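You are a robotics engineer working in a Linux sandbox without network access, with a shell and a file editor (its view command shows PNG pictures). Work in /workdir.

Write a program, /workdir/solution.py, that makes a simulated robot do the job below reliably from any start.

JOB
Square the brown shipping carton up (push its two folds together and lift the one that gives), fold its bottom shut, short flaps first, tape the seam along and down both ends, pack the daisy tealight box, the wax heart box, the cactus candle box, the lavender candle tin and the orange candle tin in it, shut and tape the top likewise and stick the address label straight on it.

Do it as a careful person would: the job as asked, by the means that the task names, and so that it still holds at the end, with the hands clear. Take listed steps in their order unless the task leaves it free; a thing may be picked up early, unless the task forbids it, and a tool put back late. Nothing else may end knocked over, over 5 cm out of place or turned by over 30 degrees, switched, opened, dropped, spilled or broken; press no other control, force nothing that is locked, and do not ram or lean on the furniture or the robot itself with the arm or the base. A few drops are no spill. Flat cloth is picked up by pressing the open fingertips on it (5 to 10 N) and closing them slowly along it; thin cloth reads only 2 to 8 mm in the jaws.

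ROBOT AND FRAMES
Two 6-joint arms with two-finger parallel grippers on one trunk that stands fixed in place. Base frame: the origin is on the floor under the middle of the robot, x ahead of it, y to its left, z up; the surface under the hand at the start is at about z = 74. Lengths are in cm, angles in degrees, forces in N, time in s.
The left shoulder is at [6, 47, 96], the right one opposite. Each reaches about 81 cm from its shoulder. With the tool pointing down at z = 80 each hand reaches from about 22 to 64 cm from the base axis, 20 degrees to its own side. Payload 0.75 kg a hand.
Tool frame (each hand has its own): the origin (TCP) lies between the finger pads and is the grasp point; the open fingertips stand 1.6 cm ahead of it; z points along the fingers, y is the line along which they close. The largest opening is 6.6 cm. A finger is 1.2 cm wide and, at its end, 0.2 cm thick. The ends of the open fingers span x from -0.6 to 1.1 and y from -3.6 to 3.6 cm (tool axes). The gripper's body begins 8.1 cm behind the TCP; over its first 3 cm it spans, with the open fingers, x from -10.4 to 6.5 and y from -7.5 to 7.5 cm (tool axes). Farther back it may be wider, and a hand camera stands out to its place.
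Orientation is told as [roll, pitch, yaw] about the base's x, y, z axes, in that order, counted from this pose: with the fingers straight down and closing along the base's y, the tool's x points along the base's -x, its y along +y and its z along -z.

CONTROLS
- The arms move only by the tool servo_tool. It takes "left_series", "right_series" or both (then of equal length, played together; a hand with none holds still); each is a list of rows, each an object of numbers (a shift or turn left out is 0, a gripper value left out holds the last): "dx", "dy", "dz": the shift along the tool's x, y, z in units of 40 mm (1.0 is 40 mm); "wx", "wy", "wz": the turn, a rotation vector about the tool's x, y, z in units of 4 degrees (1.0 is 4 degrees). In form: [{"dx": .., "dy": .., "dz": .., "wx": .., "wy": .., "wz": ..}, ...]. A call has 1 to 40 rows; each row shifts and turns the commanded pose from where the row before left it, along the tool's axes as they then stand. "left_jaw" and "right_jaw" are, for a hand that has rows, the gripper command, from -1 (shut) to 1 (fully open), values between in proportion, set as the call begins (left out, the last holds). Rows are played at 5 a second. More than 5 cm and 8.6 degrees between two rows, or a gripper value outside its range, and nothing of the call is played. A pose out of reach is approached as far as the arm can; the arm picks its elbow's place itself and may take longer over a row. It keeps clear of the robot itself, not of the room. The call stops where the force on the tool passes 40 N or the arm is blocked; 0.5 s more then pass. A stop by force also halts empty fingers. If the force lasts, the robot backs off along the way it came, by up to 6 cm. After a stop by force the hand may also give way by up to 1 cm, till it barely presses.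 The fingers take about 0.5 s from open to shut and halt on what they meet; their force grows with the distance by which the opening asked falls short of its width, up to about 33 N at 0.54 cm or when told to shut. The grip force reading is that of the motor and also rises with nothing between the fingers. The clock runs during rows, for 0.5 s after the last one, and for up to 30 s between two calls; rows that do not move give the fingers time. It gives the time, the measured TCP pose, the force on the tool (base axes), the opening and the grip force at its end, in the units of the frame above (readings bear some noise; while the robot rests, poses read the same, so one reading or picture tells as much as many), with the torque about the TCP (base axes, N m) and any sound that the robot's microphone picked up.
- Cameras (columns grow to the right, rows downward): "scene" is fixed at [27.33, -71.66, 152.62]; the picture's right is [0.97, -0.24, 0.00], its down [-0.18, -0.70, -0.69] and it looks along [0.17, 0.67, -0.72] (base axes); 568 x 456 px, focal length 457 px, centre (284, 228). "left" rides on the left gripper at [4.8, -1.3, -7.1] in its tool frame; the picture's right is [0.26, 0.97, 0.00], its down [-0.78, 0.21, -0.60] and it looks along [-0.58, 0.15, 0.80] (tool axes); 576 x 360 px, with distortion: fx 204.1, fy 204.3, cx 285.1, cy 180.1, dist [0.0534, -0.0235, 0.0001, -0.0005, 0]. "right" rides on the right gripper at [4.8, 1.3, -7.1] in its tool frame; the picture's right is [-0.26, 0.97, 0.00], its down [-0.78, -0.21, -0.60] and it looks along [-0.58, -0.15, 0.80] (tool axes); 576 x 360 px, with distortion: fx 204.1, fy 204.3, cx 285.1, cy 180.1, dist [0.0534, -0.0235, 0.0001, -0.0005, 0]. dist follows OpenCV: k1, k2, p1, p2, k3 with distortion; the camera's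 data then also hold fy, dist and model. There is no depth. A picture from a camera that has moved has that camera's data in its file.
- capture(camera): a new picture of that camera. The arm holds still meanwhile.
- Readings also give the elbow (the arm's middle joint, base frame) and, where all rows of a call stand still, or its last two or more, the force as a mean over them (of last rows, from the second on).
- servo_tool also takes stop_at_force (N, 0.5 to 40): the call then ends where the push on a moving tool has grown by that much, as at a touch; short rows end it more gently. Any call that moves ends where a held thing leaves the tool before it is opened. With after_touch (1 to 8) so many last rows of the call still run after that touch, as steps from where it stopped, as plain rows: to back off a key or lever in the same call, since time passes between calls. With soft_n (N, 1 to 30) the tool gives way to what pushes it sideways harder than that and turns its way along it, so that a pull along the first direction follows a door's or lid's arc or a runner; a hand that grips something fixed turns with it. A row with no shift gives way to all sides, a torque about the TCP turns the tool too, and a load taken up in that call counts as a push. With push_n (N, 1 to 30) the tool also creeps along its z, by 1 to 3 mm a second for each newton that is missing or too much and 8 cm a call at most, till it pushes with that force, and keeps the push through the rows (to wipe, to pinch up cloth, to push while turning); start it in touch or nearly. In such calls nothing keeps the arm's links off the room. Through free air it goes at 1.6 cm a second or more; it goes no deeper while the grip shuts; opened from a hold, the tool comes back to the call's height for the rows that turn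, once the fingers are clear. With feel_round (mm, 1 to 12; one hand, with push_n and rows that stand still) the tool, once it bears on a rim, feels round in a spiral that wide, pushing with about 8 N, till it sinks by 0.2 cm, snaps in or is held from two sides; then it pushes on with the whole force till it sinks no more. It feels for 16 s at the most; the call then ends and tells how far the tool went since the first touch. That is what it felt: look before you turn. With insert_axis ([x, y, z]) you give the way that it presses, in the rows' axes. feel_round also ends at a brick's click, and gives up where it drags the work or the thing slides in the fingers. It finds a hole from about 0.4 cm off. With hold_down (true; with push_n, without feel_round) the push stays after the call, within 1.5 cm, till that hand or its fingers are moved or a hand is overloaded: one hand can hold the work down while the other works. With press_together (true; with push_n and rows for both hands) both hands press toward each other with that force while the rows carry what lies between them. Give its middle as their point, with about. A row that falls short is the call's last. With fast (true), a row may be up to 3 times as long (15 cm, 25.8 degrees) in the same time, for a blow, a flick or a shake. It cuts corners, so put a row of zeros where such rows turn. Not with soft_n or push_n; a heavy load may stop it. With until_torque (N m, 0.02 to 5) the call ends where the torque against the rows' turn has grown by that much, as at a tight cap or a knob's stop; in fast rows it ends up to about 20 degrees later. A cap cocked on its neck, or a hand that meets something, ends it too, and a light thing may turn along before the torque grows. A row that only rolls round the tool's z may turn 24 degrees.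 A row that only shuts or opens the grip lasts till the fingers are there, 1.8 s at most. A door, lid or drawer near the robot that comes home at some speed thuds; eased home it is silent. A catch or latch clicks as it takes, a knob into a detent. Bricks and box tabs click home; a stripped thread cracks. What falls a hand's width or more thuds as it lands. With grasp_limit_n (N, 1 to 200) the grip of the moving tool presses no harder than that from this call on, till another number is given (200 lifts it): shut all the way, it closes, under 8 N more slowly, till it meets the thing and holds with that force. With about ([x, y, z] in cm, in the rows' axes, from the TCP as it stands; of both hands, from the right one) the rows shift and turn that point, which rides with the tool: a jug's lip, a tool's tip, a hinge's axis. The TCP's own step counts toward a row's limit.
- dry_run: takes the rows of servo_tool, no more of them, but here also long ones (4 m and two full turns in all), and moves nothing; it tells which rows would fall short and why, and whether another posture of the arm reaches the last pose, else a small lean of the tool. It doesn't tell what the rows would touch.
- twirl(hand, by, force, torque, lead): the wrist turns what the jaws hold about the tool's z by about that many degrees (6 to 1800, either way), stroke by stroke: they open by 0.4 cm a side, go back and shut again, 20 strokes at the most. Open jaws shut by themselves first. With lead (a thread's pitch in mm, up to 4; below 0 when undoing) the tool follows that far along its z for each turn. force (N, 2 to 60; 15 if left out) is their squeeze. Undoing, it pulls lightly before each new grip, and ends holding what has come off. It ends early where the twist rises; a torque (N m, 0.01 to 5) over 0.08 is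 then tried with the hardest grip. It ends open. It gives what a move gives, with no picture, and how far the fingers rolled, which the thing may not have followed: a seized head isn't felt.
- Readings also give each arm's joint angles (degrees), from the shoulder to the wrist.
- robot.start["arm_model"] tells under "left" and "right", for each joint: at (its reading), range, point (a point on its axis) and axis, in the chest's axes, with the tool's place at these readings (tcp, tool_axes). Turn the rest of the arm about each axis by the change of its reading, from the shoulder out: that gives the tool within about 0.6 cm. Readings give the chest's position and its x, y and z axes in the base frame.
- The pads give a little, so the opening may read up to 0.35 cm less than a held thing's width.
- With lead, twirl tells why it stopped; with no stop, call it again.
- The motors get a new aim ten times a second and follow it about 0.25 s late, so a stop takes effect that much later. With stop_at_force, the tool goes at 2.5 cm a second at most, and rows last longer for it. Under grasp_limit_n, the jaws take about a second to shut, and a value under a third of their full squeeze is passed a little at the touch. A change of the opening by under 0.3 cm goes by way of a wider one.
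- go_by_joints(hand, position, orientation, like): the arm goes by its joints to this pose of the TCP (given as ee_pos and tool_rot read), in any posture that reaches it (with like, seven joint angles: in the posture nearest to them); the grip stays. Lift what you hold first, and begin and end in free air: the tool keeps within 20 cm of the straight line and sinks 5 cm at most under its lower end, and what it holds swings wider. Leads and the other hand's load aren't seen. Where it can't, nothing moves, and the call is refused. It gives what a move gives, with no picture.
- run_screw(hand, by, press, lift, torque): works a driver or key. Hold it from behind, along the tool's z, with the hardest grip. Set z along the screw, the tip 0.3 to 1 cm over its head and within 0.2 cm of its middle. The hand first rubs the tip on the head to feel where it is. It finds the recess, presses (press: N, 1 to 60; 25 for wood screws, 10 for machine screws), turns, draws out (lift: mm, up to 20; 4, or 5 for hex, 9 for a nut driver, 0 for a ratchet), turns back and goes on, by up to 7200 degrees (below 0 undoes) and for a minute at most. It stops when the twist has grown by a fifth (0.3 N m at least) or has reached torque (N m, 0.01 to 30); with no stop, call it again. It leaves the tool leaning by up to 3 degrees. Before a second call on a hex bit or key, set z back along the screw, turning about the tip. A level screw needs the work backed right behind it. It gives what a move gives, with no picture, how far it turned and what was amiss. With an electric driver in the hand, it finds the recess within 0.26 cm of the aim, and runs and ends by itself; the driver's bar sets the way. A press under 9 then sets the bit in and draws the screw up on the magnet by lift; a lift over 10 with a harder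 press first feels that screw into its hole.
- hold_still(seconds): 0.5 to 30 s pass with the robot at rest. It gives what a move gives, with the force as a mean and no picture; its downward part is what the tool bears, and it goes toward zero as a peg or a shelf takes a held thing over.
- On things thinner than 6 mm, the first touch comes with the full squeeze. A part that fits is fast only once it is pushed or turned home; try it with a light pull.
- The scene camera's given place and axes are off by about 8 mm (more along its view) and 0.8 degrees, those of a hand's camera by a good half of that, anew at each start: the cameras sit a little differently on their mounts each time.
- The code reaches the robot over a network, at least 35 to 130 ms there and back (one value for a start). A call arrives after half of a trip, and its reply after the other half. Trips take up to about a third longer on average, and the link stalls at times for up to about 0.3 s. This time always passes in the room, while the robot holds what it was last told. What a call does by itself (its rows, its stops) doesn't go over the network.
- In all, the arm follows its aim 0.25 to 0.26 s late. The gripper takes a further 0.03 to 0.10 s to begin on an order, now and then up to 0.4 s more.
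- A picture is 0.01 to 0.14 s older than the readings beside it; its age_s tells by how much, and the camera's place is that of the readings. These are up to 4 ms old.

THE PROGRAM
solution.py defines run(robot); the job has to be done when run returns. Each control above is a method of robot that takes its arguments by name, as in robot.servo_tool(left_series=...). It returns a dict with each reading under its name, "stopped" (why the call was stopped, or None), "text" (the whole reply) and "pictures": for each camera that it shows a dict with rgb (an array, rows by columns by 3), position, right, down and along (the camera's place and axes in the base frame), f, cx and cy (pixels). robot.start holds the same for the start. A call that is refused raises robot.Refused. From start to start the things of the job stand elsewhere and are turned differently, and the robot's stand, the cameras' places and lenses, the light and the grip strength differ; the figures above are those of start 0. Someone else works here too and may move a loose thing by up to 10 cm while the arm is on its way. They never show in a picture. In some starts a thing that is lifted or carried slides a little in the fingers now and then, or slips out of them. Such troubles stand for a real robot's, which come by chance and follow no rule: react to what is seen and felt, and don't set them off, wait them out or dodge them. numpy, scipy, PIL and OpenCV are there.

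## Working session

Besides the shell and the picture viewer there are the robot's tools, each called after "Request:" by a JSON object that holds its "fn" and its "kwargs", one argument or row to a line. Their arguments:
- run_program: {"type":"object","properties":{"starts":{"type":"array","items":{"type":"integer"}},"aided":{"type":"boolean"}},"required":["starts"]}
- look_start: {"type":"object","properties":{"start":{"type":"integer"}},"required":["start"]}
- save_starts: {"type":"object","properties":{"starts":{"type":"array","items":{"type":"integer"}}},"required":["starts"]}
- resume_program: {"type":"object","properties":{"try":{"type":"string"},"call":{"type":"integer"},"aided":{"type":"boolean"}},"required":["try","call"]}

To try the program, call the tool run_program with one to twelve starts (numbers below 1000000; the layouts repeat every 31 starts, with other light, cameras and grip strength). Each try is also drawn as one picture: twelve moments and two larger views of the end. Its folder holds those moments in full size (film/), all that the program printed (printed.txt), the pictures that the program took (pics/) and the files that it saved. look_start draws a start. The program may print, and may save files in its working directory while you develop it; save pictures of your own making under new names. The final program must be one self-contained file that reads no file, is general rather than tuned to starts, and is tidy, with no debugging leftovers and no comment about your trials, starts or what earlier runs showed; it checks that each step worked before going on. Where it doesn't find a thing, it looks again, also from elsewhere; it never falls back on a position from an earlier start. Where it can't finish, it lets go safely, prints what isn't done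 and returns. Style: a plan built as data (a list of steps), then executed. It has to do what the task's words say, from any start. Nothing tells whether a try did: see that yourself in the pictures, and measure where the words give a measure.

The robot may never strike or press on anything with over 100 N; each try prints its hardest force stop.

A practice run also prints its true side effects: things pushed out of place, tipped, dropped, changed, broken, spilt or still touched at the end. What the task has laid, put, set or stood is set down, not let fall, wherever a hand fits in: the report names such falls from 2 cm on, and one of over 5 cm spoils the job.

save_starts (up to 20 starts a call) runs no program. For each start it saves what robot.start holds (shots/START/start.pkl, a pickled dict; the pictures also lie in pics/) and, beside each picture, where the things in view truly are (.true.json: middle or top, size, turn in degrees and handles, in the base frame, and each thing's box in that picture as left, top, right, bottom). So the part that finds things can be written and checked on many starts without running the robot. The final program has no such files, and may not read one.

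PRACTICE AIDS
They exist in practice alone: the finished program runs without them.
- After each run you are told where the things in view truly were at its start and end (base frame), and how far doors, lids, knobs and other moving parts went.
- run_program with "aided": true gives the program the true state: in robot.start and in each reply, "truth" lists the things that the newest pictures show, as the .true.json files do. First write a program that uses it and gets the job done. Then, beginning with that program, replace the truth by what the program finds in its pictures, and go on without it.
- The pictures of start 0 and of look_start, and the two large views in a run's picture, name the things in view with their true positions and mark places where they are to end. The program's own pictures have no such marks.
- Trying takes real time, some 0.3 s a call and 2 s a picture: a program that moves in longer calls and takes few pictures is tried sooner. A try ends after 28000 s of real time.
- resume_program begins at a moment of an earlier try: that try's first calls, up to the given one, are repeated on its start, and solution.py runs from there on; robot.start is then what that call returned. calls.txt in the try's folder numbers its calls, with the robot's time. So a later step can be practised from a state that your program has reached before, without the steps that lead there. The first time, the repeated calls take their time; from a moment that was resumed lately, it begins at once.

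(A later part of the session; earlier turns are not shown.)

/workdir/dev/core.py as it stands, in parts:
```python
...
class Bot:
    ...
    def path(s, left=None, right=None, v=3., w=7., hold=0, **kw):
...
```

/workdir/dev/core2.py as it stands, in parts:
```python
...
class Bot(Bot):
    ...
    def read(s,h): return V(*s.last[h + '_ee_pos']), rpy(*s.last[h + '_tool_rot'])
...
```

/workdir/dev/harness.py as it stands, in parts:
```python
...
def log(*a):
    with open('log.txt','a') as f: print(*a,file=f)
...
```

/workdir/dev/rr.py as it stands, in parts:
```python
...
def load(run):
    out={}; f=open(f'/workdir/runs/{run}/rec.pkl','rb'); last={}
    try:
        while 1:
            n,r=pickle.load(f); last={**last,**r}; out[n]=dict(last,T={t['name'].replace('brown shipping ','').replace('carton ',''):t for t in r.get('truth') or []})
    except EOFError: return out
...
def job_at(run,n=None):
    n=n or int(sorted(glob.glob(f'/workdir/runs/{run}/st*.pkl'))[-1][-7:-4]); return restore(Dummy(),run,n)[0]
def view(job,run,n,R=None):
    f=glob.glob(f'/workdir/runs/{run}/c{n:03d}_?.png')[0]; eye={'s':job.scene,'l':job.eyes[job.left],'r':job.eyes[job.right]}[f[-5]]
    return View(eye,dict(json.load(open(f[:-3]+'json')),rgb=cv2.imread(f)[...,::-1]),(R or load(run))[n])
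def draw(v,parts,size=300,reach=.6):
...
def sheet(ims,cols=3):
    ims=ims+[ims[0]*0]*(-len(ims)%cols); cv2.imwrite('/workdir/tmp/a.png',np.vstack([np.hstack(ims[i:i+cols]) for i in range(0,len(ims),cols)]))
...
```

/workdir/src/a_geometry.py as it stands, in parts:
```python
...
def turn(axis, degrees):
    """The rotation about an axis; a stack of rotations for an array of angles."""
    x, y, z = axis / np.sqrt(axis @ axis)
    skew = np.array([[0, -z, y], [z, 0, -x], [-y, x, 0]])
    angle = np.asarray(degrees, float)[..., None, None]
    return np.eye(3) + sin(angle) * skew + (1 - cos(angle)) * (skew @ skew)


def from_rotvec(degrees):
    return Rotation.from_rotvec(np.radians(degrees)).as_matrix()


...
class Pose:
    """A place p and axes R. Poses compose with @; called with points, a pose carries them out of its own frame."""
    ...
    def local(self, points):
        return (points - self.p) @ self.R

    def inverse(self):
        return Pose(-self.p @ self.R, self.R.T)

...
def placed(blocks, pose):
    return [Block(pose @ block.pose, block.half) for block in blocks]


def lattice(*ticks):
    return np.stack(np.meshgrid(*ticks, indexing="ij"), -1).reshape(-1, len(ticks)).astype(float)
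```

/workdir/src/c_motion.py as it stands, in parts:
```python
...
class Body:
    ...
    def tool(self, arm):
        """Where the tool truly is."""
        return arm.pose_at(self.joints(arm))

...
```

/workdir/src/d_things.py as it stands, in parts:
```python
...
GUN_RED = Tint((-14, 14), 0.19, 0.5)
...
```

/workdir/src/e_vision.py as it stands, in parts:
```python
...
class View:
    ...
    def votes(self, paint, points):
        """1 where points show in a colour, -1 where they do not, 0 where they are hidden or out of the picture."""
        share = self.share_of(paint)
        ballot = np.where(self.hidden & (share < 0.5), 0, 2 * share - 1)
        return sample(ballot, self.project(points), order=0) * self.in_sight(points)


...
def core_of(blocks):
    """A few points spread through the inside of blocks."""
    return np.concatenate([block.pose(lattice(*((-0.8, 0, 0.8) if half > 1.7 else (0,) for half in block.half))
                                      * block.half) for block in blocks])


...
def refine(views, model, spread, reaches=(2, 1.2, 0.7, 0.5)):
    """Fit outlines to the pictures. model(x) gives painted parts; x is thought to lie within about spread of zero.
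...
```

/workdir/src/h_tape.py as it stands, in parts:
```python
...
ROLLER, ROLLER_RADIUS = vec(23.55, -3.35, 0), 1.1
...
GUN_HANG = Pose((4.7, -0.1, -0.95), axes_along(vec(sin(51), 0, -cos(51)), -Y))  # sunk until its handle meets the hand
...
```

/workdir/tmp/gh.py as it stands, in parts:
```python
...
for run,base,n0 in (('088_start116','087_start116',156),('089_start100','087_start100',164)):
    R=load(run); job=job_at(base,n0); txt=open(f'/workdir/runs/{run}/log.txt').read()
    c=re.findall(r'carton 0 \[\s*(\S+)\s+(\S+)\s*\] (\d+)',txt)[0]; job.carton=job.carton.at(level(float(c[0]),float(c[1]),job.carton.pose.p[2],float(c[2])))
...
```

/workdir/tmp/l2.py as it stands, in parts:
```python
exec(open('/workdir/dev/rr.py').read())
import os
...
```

```bash
cd /workdir && cat > tmp/l4.py <<'E'
import re,glob,numpy as np
S={}
for f in sorted(glob.glob('/workdir/runs/09[0-9]_*/log.txt')+glob.glob('/workdir/runs/100_*/log.txt')):
    P={}
    for l in open(f):
        m=re.match(r'#\d+ (truly) (\w+).*in carton \[([^\]]*)\] yaw (-?\d+) tilt (\d+)',l)
        if m: P[m[2]]=[*map(float,m[3].split()),(int(m[4])+45)%90-45,int(m[5])]
    for k,v in P.items(): S.setdefault(k,[]).append(v)
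np.set_printoptions(suppress=True,precision=1)
for k,v in S.items(): v=np.array(v); print(k,len(v),'mean',v.mean(0),'sd',v.std(0),'min',v.min(0),'max',v.max(0))
E
python3 tmp/l4.py; grep -n "def fold_short_flaps" -A52 src/g_carton.py
```

```text
daisy 52 mean [ 9.  -3.6 -3.3 -5.8  0. ] sd [0.4 0.3 0.  2.8 0. ] min [  8.3  -4.2  -3.3 -11.    0. ] max [ 9.9 -2.7 -3.2 -1.   0. ]
wax 51 mean [-8.8 -3.3 -3.2  5.9  0. ] sd [0.3 0.4 0.  2.9 0. ] min [-9.4 -4.2 -3.2  3.   0. ] max [-8.2 -2.2 -3.2 17.   0. ]
cactus 51 mean [-1.6 -4.9 -2.6 -0.5  4.4] sd [0.4 0.4 0.  1.  0.5] min [-2.4 -5.8 -2.6 -3.   4. ] max [-0.7 -3.8 -2.6  2.   5. ]
lavend 51 mean [-1.6  5.5 -2.8 -2.6  4.6] sd [ 0.4  0.5  0.1 23.6  1. ] min [ -2.5   4.4  -2.9 -40.    0. ] max [-0.6  6.8 -2.7 44.   5. ]
orange 50 mean [ 1.5  0.6 -2.7  4.1  5.9] sd [ 0.4  0.5  0.1 22.4  7.3] min [  0.7  -0.6  -2.8 -40.    4. ] max [ 2.5  1.5 -1.7 41.  57. ]
addres 46 mean [ 1.8  4.   5.3 -0.1  0. ] sd [0.4 0.4 0.  0.7 0. ] min [ 0.9  3.3  5.3 -2.   0. ] max [2.6 5.1 5.3 1.  0. ]
365:def fold_short_flaps(job, deepest):
366-    """Fold the short flaps well into the carton, so that they stay about level when they are let go."""
367-    body = job.body
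368-    pair = FlapPair(job, {job.left: (0, WIDE), job.right: (1, WIDE)}, [(0, 7), (45, 6.5), (90, 5.5), (deepest, 3.8)])
369-    pair.approach()
370-    pair.push(np.linspace(0, deepest, 20))
371-    for force in (3, 6, 9):
372-        if short := [arm for arm in body.arms if pair.reached(arm) < deepest - 2]:
373-            body.stroke({arm: [pair.waypoint(arm, deepest, force)] for arm in short})
374-    body.wait(7)
375-    reached = [pair.reached(arm) for arm in body.arms]
376-    dbg(job, f'short over {np.round(reached)}')
377-    pair.push(np.linspace(deepest, 65, 7))
378-    body.together({arm: arm.pose @ Pose((0, 0, -7)) for arm in body.arms})
379-    job.carton = replace(pair.carton_at(SET * deepest), skew=0.0)
380-    if min(reached) < 130:
381-        raise Trouble("a short flap has not gone far enough down")
382-
383-
384-def fold_long_flaps(job):
385-    """Fold the long flaps shut, and leave the left hand holding both down with a finger on either side of the seam."""
386-    bring_to(job, WORKING_PLACE)
387-    body, left, right, pose = job.body, job.left, job.right, job.carton.pose
388-    first = min(*job.carton.upper[2:], -3)
389-    course = [(first, 6.5), (5, 7.3), (40, 7.3), (90, 6.3)]
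390-    pair = FlapPair(job, {left: (3, SHUT), right: (2, WIDE)}, course, along=4, in_halves=True)
391-    pair.approach()
392-    pair.push(np.linspace(first, 45, 12), force=3)
393-    for force in (6, 10, None):  # the flaps may have to ride up over the corners of the short ones
394-        angle = np.mean([pair.reached(arm) for arm in body.arms])
395-        dbg(job, f'long before {force}: {angle:.0f}', False)
396-        if angle > 33:
397-            break
398-        if force is None:
399-            raise Trouble("the long flaps jam on the short ones")
400-        pair.push([angle + 10], force, dwell=1.6)
401-    pair.push(np.linspace(50, 88, 7), force=2)
402-    pair.push([90], force=4)
403-    dbg(job, 'long shut')
404-    job.carton = replace(job.carton, upper=CLOSED)
405-    if max(body.lag(arm)[2] for arm in body.arms) > 1.2:
406-        raise Trouble("the long flaps do not lie flat")
407-    options = np.concatenate([astride(pose.R @ turn(Z, slant) @ Y, Z, range(-60, 61, 5)) for slant in (-40, -30, -20)])
408-    spot = pose(7.5, 0, TOP)
409-    ease, q = body.ease(left, touching(spot + 1.5 * Z, Z, options), options, job.obstacles(), WIDE)
410-    axes = options[(np.minimum(ease, 1) - np.abs(q - left.q).max(1) / 150).argmax()]
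411-    log('   straddle', ease.max().round(1), angle_between(axes, left.pose.R).round())
412-    body.move(left, touch(pose(7, -2.5, TOP + 0.8), Z, axes), touch(pose(7.5, -1.4, TOP + 0.8), Z, axes), speed=3.5)
413-    body.set_jaws(left, WIDE)
414-    body.move(left, touch(spot + 0.6 * Z, Z, axes), touch(spot, Z, axes, 10), speed=2)
415-    body.move(right, right.pose @ Pose((0, 0, -7)))
416-    body.anchor(right)
417-    dbg(job, 'straddled')
```

```bash
cd /workdir && cat runs/0[89]*/log.txt runs/100_*/log.txt | grep TROUBLE | sed -E 's/^.*TROUBLE //; s/ d=\[.*//; s/row [0-9]+//; s/\[[^]]*\]//g; s/; the commanded pose is now the measured one//; s/(daisy tealight box|wax heart box|cactus candle box)/BOX/; s/(lavender|orange) candle tin/TIN/' | sort | uniq -c | sort -rn | cut -c1-190 | head -60; ls -d runs/0[89]*/log.txt runs/100_*/log.txt | wc -l
```

```text
     29 the BOX is not to be seen take_stock/survey_table/find 
     25 the BOX is not to be seen pack/find 
      7 the BOX has been moved pack/hand_over/shift_good/pick_up/confirm 
      6 the tape has parted tape_seam/roll 
      6 the tape does not lie all along the seam and down both ends check_tape 
      6 the BOX has been moved pack/hand_over/shift_good/pick_up/hover_over 
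      5 the tape has parted tape_seam/run/stick/roll 
      4 the tape does not take on the end wall tape_seam 
      4 the blade does not cut the tape tape_seam/finish/cut 
      4 a move ended early: stopped in  (left hand) square_up/<genexpr>/buckle/together/stroke/play 
      3 the tape gun sits askew in the hand tape_seam/bring_gun_up 
      3 the tape gun has not followed the carton tape_seam/run/stick/roll 
      3 the left arm does not reach  (joints ) bring_to/carry/together/stroke/joints_for 
      3 the label is not to be seen in the hand lay_label/label_in_hand 
      3 the label feeder is not to be seen take_stock/survey_table/find 
      3 the label does not lie straight on the top press_label 
      3 the carton is not to be seen lay_label/confirm_carton 
      3 the TIN is not to be seen pack/find 
      3 the TIN has been moved pack/pick_up/confirm 
      3 the TIN has been moved pack/hand_over/shift_good/pick_up/hover_over 
      3 the TIN has been moved make_room/shift_good/pick_up/confirm 
      3 the BOX has been moved pack/pick_up/confirm 
      3 the BOX has been moved make_room/shift_good/pick_up/confirm 
      3 a move ended early: stopped in  (right hand): the held thing left the tool tape_seam/take_gun/move/stroke/play 
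      3 a move ended early: stopped in  (left hand): the held thing left the tool pack/hand_over/shift_good/pick_up/move/stroke/play 
      2 there is no room to take the BOX pack/hand_over/shift_good/pick_up 
      2 the tape gun has not followed the carton tape_seam/run/roll 
      2 the right arm does not reach  (joints ) tape_seam/take_gun/hover_over/travel/joints_for 
      2 the left arm does not reach  (joints ) take_label/travel/joints_for 
      2 the label feeder is not to be seen take_label/find 
      2 the carton has not stayed open square_up 
      2 the carton has been moved open_wide/approach/confirm_carton 
      2 the TIN is not to be seen take_stock/survey_table/find 
      2 a move ended early: stopped in  (right hand): the held thing left the tool pack/pick_up/move/stroke/play 
      2 a move ended early: stopped in  (left hand) make_room/shift_good/move/stroke/play 
      1 the tape gun is not to be seen take_stock/survey_table/find 
      1 the left arm does not reach  (joints ) take_label/travel/joints_for  rW 89 B:?,?,?,? T:?,90,90,90
      1 the hand has missed the BOX pack/hand_over/shift_good/pick_up 
      1 the carton has not stayed open square_up  lW 2 rW 2 B:0,-0,0,0 T:0,?,0,?
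      1 the TIN has been moved pack/hand_over/shift_good/pick_up/confirm 
      1 the BOX is not to be seen survey_table/find  lW 2 rW 2 B:0,?,?,? T:0,-0,0,0
      1 the BOX is not to be seen pack/find  lW 88 B:90,?,?,? T:0,0,-48,?
      1 the BOX has been moved pack/pick_up/hover_over 
      1 no clear way for the right arm pack/push_home/travel/route 
      1 a move ended early: stopped in  (right hand): the held thing left the tool tape_seam/take_gun/set_jaws/play 
      1 a move ended early: stopped in  (right hand): the held thing left the tool return_gun/put_back/travel/play 
      1 a move ended early: stopped in  (right hand): the held thing left the tool return_gun/put_back/move/stroke/play 
      1 a move ended early: stopped in  (right hand): the held thing left the tool let_go/put_back/travel/play 
      1 a move ended early: stopped in  (right hand) tape_seam/settle/move/stroke/play 
      1 a move ended early: stopped in  (right hand) square_up/together/stroke/play 
      1 a move ended early: stopped in  (right hand) pack/lower_in/travel/play 
      1 a move ended early: stopped in  (right hand) let_go/put_back/move/stroke/play 
      1 a move ended early: stopped in  (right hand) back_off/move/stroke/play 
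      1 a move ended early: stopped in  (left hand) take_label/set_jaws/play 
      1 a move ended early: stopped in  (left hand) pack/hand_over/shift_good/pick_up/settle/move/stroke/play 
      1 a move ended early: out of reach return_gun/put_back/travel/play 
      1 a move ended early: out of reach let_go/put_back/travel/play 
111
```

```bash
cd /workdir && cat > tmp/l5.py <<'E'
exec(open('/workdir/dev/rr.py').read())
import os,re
for run in sorted(os.path.basename(p) for p in glob.glob('/workdir/runs/09[5-9]_*')+glob.glob('/workdir/runs/100_*') if os.path.exists(p+'/rec.pkl')):
    L=open(f'/workdir/runs/{run}/log.txt').read(); R=load(run)
    for m in list(re.finditer(r'#(\d+) hang (.*)\n(?!#\d+ hang)',L))[:1]:
        n=int(m[1])+4
        if not os.path.exists(f'/workdir/runs/{run}/c{n:03d}_r.png'): continue
        job=job_at(run); job.body.reading=R[n]; v=view(job,run,n,R); tool=job.body.tool(job.right)
        def model(x): return [(placed(b, tool @ (GUN_HANG @ Pose(x[:3], from_rotvec(x[3:]))).inverse()), p) for b,p in job.gun.parts]
        x,d,mt=refine([v],model,(0.4,0.1,0.4,1,5,1),(1.5,1,.6,.4))
        x2,d2,mt2=refine([v],model,(0.8,0.1,0.8,1,7,1),(3,2,1.2,.6,.4))
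        print(run[4:],re.sub(' +',' ',m[2]),x[[0,2,4]].round(1),round(mt,2),'|',x2[[0,2,4]].round(1),round(mt2,2))
E
python3 tmp/l5.py 2>&1 | cut -c1-200
```

```text
start109 [-0.6 0.6 -0.9] [-0. -1. 0.] 32.8 [-0.1 -0.2  1.5] 0.86 | [-0.1 -0.6 -0.5] 0.87
start111 [-1.2 0.4 -0.4] [-1. -6. 2.] 23.1 [-0.   0.1 -0.9] 0.48 | [-0.8  0.  -2.1] 0.8
start113 [ 0.2 -0.5 0.3] [ 0. -3. -0.] 25.1 [-0.  -0.   0.2] 0.53 | [-0.3 -0.2  0.5] 0.8
start114 [-0.5 -0.1 -0.6] [ 0. -2. -0.] 22.4 [-0.2 -0.1 -0.5] 0.93 | [-0.3 -0.3 -0.1] 0.87
start115 [-0.6 -0.1 -0.8] [ 1. -2. -1.] 22.0 [-0.2 -0.1  0. ] 0.85 | [-0.3 -0.4  0.3] 0.96
start117 [-0.9 0.2 -0.5] [ 0. -4. -0.] 32.8 [-0.  -0.  -0.3] 0.52 | [-0.6 -0.3 -0.8] 0.74
start118 [-0.1 -0.5 -0.4] [ 0. -2. -0.] 32.5 [-0.2 -0.1  0.4] 0.81 | [-0.2 -0.3  0. ] 0.92
start121 [-0.1 -0.4 -0.2] [ 1. -2. -1.] 32.5 [-0.2 -0.1  0.8] 0.93 | [-0.2 -0.3  1. ] 0.93
start122 [-0.9 -0. -0.8] [ 0. -1. 1.] 28.5 [ 0.1 -0.  -0.5] 0.76 | [-0.4 -0.4 -1.1] 0.92
start123 [-0.9 0. -1. ] [ 0. -1. -0.] 32.1 [-0.2 -0.  -1.4] 0.84 | [-0.4 -0.2 -1. ] 0.96
start124 [-0.3 -0.1 -0.2] [ 1. -2. -1.] 28.9 [-0.2 -0.1  0.8] 0.9 | [-0.2 -0.3  0.1] 0.88
start125 [-0.3 -0.3 -0.1] [ 0. -3. -0.] 31.9 [-0.3 -0.  -1. ] 0.52 | [-0.4 -0.2 -0.2] 0.44
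start126 [-0. -0.4 -0.2] [ 0. -1. -0.] 32.8 [ 0.1 -0.1 -0.6] 0.86 | [-0.2 -0.4 -1.2] 0.96
start150 [-0.3 0. -0.4] [-0. -2. 0.] 30.5 [ 0.  -0.   0.1] 0.61 | [-0.2 -0.4  0.2] 0.76
start151 [-0.2 0. -0.2] [ 0. -2. -0.] 32.7 [-0.2 -0.2  1.8] 0.9 | [-0.3 -0.6  2.7] 0.84
start127 [-0. -0.3 0.1] [ 0. -2. -0.] 30.3 [-0.3 -0.1 -0.9] 0.92 | [-0.4 -0.2 -0.9] 0.88
start128 [-0.3 -0. -0.4] [ 0. -2. -0.] 32.9 [-0.2 -0.  -0.1] 0.89 | [-0.2 -0.3  0.8] 0.95
start129 [-0.6 0.3 -0.7] [ 0. -3. -0.] 32.2 [ 0.  -0.   0.3] 0.3 | [-0.3 -0.2  0.5] 0.63
start130 [-0.2 -0.6 -0.3] [ 0. -3. -0.] 32.7 [-0.3 -0.1 -0.3] 0.92 | [-0.4 -0.2  0.1] 0.81
start131 [ 0.1 -0.4 -0. ] [ 0. -2. -0.] 32.9 [-0.1 -0.1 -0.5] 0.95 | [-0.2 -0.2  0.6] 0.95
start132 [ 0.7 -0.1 0.6] [ 0. -1. -0.] 32.9 [-0.1 -0.1  0.6] 0.96 | [-0.1 -0.2  0.2] 0.93
start133 [-0. -0.1 0.1] [ 0. -1. -0.] 32.7 [-0.2 -0.  -1.5] 0.79 | [-0.4 -0.3 -1.4] 0.89
start134 [-0.6 0.2 -0.5] [ 0. -4. -0.] 25.8 [-0.3 -0.  -1.4] 0.96 | [-0.5 -0.1 -0.3] 0.92
start135 [ 0.4 -0.1 0.4] [ 1. -2. -0.] 32.5 [-0.2 -0.2  1.6] 0.86 | [-0.2 -0.4  0.9] 0.9
start137 [-0.4 -0.3 -0.4] [ 0. -3. -0.] 32.5 [-0.  -0.  -0.1] 0.79 | [-0.4 -0.2  0.2] 0.95
start138 [-0.5 0.7 -0.5] [ 0. -2. -0.] 32.6 [-0.3 -0.1  0.6] 0.88 | [-0.3 -0.4  0.2] 0.89
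start142 [-1. 0.4 -0.8] [ 0. -3. 0.] 30.9 [-0.   0.  -0.2] 0.64 | [-0.7  0.   0.1] 0.93
start144 [ 0.2 -0.5 0.4] [ 1. -3. -1.] 32.8 [-0.1 -0.1  1.1] 0.92 | [-0.2 -0.3  0.6] 0.89
start145 [-0.1 0.1 -0.3] [ 0. -1. -0.] 32.3 [-0.2 -0.2  1.4] 0.85 | [-0.2 -0.6  1.2] 0.86
start148 [-0.7 -0.1 -0.1] [-0. -5. -0.] 32.9 [-0.2 -0.  -0.8] 0.54 | [-0.6 -0.3 -0.9] 0.79
start153 [-1.2 0.1 -0.7] [ 0. -3. 0.] 26.7 [-0.2 -0.1 -0.2] 0.46 | [-0.6 -0.4 -1.4] 0.67
start154 [ 1.9 -0.2 -2.8] [ 0. 18. -1.] 32.2 [ 0. -0. -0.] 0.36 | [-0.   0.  -0.1] 0.43
start155 [-0.1 -0. -0.3] [ 0. -1. -0.] 19.3 [-0.3 -0.2  0.6] 0.58 | [-0.4 -0.5  1.2] 0.53
start156 [-0.3 -0.3 -0.5] [ 1. -2. -0.] 32.7 [-0.2 -0.2  1.4] 0.57 | [-0.3 -0.4  1.5] 0.47
start157 [-0.5 -0.5 -0.5] [ 0. -2. -0.] 32.8 [-0.3 -0.2  0.9] 0.89 | [-0.3 -0.5  0.3] 0.9
start158 [-0.3 -0.1 -0.3] [ 0. -3. -0.] 33.0 [-0.3 -0.1 -0.8] 0.89 | [-0.3 -0.1 -0.4] 0.92
start159 [-0.2 -0.2 -0.3] [ 0. -2. -0.] 32.5 [-0.3 -0.1  0.5] 0.86 | [-0.4 -0.4  1. ] 0.89
start160 [-0.4 0.2 -0.6] [ 0. -2. -0.] 32.6 [-0. -0. -0.] 0.27 | [-0.3 -0.1  0.1] 0.27
start161 [-0.3 -0.9 -0.2] [ 0. -3. -0.] 33.4 [-0.4 -0.  -1.7] 0.69 | [-0.5 -0.1 -1.5] 0.78
start173 [-0.7 0.2 -0.7] [-0. -3. -0.] 32.6 [-0.2 -0.  -1.2] 0.64 | [-0.5 -0.3 -0.4] 0.87
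start176 [-0.3 -0.3 -0.1] [ 1. -2. -1.] 33.3 [ 0.  -0.  -0.4] 0.65 | [-0.4 -0.3  0.2] 0.94
```

```bash
cd /workdir && cat > tmp/l5.py <<'E'
exec(open('/workdir/dev/rr.py').read())
import os,re
ims=[]
for run in sorted(os.path.basename(p) for p in glob.glob('/workdir/runs/09[5-9]_*')+glob.glob('/workdir/runs/100_*') if os.path.exists(p+'/rec.pkl')):
    L=open(f'/workdir/runs/{run}/log.txt').read(); R=load(run)
    for m in list(re.finditer(r'#(\d+) hang (.*)\n(?!#\d+ hang)',L))[:1]:
        n=int(m[1])+4
        if not os.path.exists(f'/workdir/runs/{run}/c{n:03d}_r.png'): continue
        job=job_at(run); job.body.reading=R[n]; v=view(job,run,n,R); tool=job.body.tool(job.right)
        o=[]
        for s in (0,1,2,3):
            base=GUN_HANG@Pose((0.7*s,0,-s),turn(Y,6.4*s))
            def model(x): return [(placed(b, tool @ (base @ Pose(x[:3], from_rotvec(x[3:]))).inverse()), p) for b,p in job.gun.parts]
            x,d,mt=refine([v],model,(0.8,0.1,0.8,1,7,1),(3,2,1.2,.6,.4)); o.append((round(mt,2),round(x[2]-s,1)))
            if s==0 and run[-3:] in('154','160','156','125'): ims.append(draw(v,model(x)))
        vo=[v.votes(p,(tool@GUN_HANG.inverse())(core_of(b))).mean().round(2) for b,p in job.gun.parts]
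        tip=v.votes(GUN_RED,(tool@GUN_HANG.inverse())(lattice((5,6),(-.4,.4),(1.7,)))).mean()
        print(run[9:],' '.join(f'{a}/{b}' for a,b in o),*vo,tip)
sheet(ims,2)
E
python3 tmp/l5.py 2>&1 | cut -c1-200 | paste - -
```

```text
109 0.87/-0.6 0.82/-1.0 0.67/-2.4 0.48/-3.1 0.67 0.14 1.0	111 0.8/0.0 0.4/-0.8 0.47/-2.2 0.51/-3.1 0.67 -0.11 1.0
113 0.8/-0.2 0.33/-1.0 0.14/-1.9 0.25/-3.0 0.67 0.0 1.0	114 0.87/-0.3 0.85/-0.9 0.5/-2.4 0.45/-3.0 0.67 0.22 1.0
115 0.96/-0.4 0.9/-1.2 0.56/-2.5 0.47/-3.0 0.67 0.14 1.0	117 0.74/-0.3 0.6/-1.1 0.28/-1.9 0.22/-3.0 0.67 -0.07 1.0
118 0.92/-0.3 0.74/-1.0 0.51/-2.0 0.46/-2.9 0.67 0.14 1.0	121 0.93/-0.3 0.93/-0.9 0.57/-2.4 0.49/-3.1 0.67 0.17 1.0
122 0.92/-0.4 0.86/-1.0 0.43/-2.2 0.44/-3.1 0.67 0.0 1.0	123 0.96/-0.2 0.86/-1.1 0.42/-2.2 0.44/-3.1 0.67 0.09 1.0
124 0.88/-0.3 0.89/-1.0 0.69/-2.0 0.45/-3.1 0.67 0.22 1.0	125 0.44/-0.2 0.48/-1.1 0.24/-1.9 0.2/-3.0 0.67 0.06 1.0
126 0.96/-0.4 0.86/-1.1 0.44/-2.2 0.44/-3.1 0.67 0.0 1.0	150 0.76/-0.4 0.68/-1.0 0.45/-2.3 0.42/-3.1 0.67 0.0 1.0
151 0.84/-0.6 0.91/-1.3 0.86/-2.0 0.48/-3.1 0.67 0.21 1.0	127 0.88/-0.2 0.81/-1.1 0.41/-2.2 0.46/-3.0 0.66 0.14 1.0
128 0.95/-0.3 0.74/-1.1 0.17/-1.9 0.18/-3.0 0.67 0.0 1.0	129 0.63/-0.2 0.41/-0.8 0.51/-2.2 0.48/-3.1 0.67 0.0 1.0
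130 0.81/-0.2 0.87/-1.0 0.41/-1.9 0.44/-2.8 0.67 0.16 1.0	131 0.95/-0.2 0.88/-0.9 0.46/-2.0 0.45/-3.0 0.67 0.0 1.0
132 0.93/-0.2 0.89/-1.0 0.4/-1.9 0.45/-3.0 0.67 0.0 1.0	133 0.89/-0.3 0.89/-1.0 0.35/-2.2 0.23/-3.0 0.67 0.14 1.0
134 0.92/-0.1 0.83/-1.0 0.43/-2.0 0.49/-3.1 0.0 0.02 1.0	135 0.9/-0.4 0.91/-1.1 0.81/-1.8 0.48/-3.1 0.67 0.22 1.0
137 0.95/-0.2 0.82/-0.9 0.49/-2.2 0.48/-3.1 0.67 0.0 1.0	138 0.89/-0.4 0.89/-0.8 0.54/-2.4 0.43/-2.9 0.67 0.22 1.0
142 0.93/0.0 0.68/-0.7 0.25/-2.1 0.23/-3.0 0.67 -0.11 1.0	144 0.89/-0.3 0.88/-1.0 0.66/-1.9 0.5/-3.0 0.67 0.28 1.0
145 0.86/-0.6 0.88/-1.2 0.68/-2.5 0.42/-2.9 0.67 0.17 1.0	148 0.79/-0.3 0.53/-0.9 0.31/-2.0 0.42/-3.0 0.67 -0.06 1.0
153 0.67/-0.4 0.79/-1.4 0.48/-2.2 0.48/-3.0 0.67 -0.06 1.0	154 0.43/0.0 0.78/-1.9 0.8/-2.2 0.88/-2.9 0.66 -0.11 -0.9915706
155 0.53/-0.5 0.57/-1.1 0.56/-1.9 0.18/-3.0 0.67 0.17 1.0	156 0.47/-0.4 0.51/-1.1 0.46/-2.0 0.24/-3.0 0.67 0.17 1.0
157 0.9/-0.5 0.88/-1.0 0.71/-2.2 0.44/-3.1 0.67 0.17 1.0	158 0.92/-0.1 0.88/-0.8 0.57/-1.9 0.43/-3.0 0.67 0.2 1.0
159 0.89/-0.4 0.83/-0.9 0.61/-2.4 0.49/-3.1 0.67 0.22 1.0	160 0.27/-0.1 0.42/-1.2 0.29/-2.0 0.39/-3.1 0.67 0.0 1.0
161 0.78/-0.1 0.7/-1.2 0.36/-1.8 0.45/-3.1 0.67 -0.04 1.0	173 0.87/-0.3 0.81/-1.3 0.43/-2.2 0.48/-3.0 0.67 -0.07 1.0
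176 0.94/-0.3 0.48/-0.9 0.18/-2.1 0.14/-3.0 0.67 0.0 1.0	
```

View /workdir/tmp/a.png

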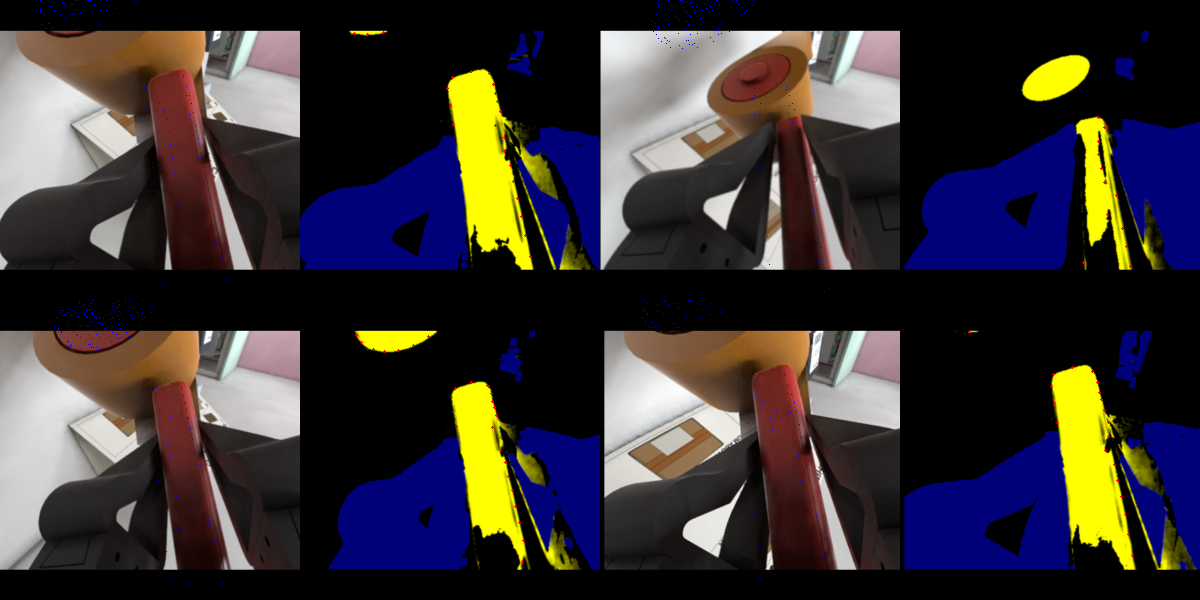

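```bash
cd /workdir && cat > tmp/l5.py <<'E'
exec(open('/workdir/dev/rr.py').read())
import os,re
D=[]
for run in sorted(os.path.basename(p) for p in glob.glob('/workdir/runs/09[5-9]_*')+glob.glob('/workdir/runs/100_*') if os.path.exists(p+'/rec.pkl')):
    L=open(f'/workdir/runs/{run}/log.txt').read(); R=load(run)
    for m in list(re.finditer(r'#(\d+) hang (.*)\n(?!#\d+ hang)',L)):
        n=int(m[1])+4
        if not os.path.exists(f'/workdir/runs/{run}/c{n:03d}_r.png'): continue
        job=job_at(run); job.body.reading=R[n]; vs=[view(job,run,k,R) for k in (n-2,n-1,n)]; tool=job.body.tool(job.right)
        o=[]
        def grip(x): return GUN_HANG @ Pose(x[:3], from_rotvec(x[3:]))
        def model(x): return [(placed(b, tool @ grip(x).inverse()), p) for b,p in job.gun.parts]
        for sp,re_ in (((0.4,0.1,0.4,1,5,1),(1.5,1,.6,.4)),((0.5,0.1,0.5,1,6,1),(3,2,1.2,.6,.4))):
            x,d,mt=refine(vs,model,sp,re_); o.append([*(GUN_HANG(grip(x).local(ROLLER))-ROLLER),x[4],mt])
        if '154' in run: print(np.round(o,2))
        else: D.append(o)
D=np.array(D); print(len(D)); print(D.mean(0).round(2),D.std(0).round(2),D.min(0).round(2),np.abs(D[:,0]-D[:,1]).max(0).round(2),sep='\n')
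E
python3 tmp/l5.py 2>&1 | cut -c1-200
```

```text
[[-0.03  0.03  0.71 -2.34  0.21]
 [-0.02  0.02  0.74 -2.39  0.2 ]]
84
[[ 0.36 -0.03  0.61 -1.64  0.72]
 [ 0.41 -0.02  0.63 -1.72  0.73]]
[[0.16 0.06 0.6  1.48 0.17]
 [0.19 0.05 0.63 1.52 0.16]]
[[-0.07 -0.19 -0.55 -7.15  0.23]
 [-0.07 -0.17 -0.68 -7.47  0.24]]
[0.42 0.08 0.63 2.47 0.15]
```

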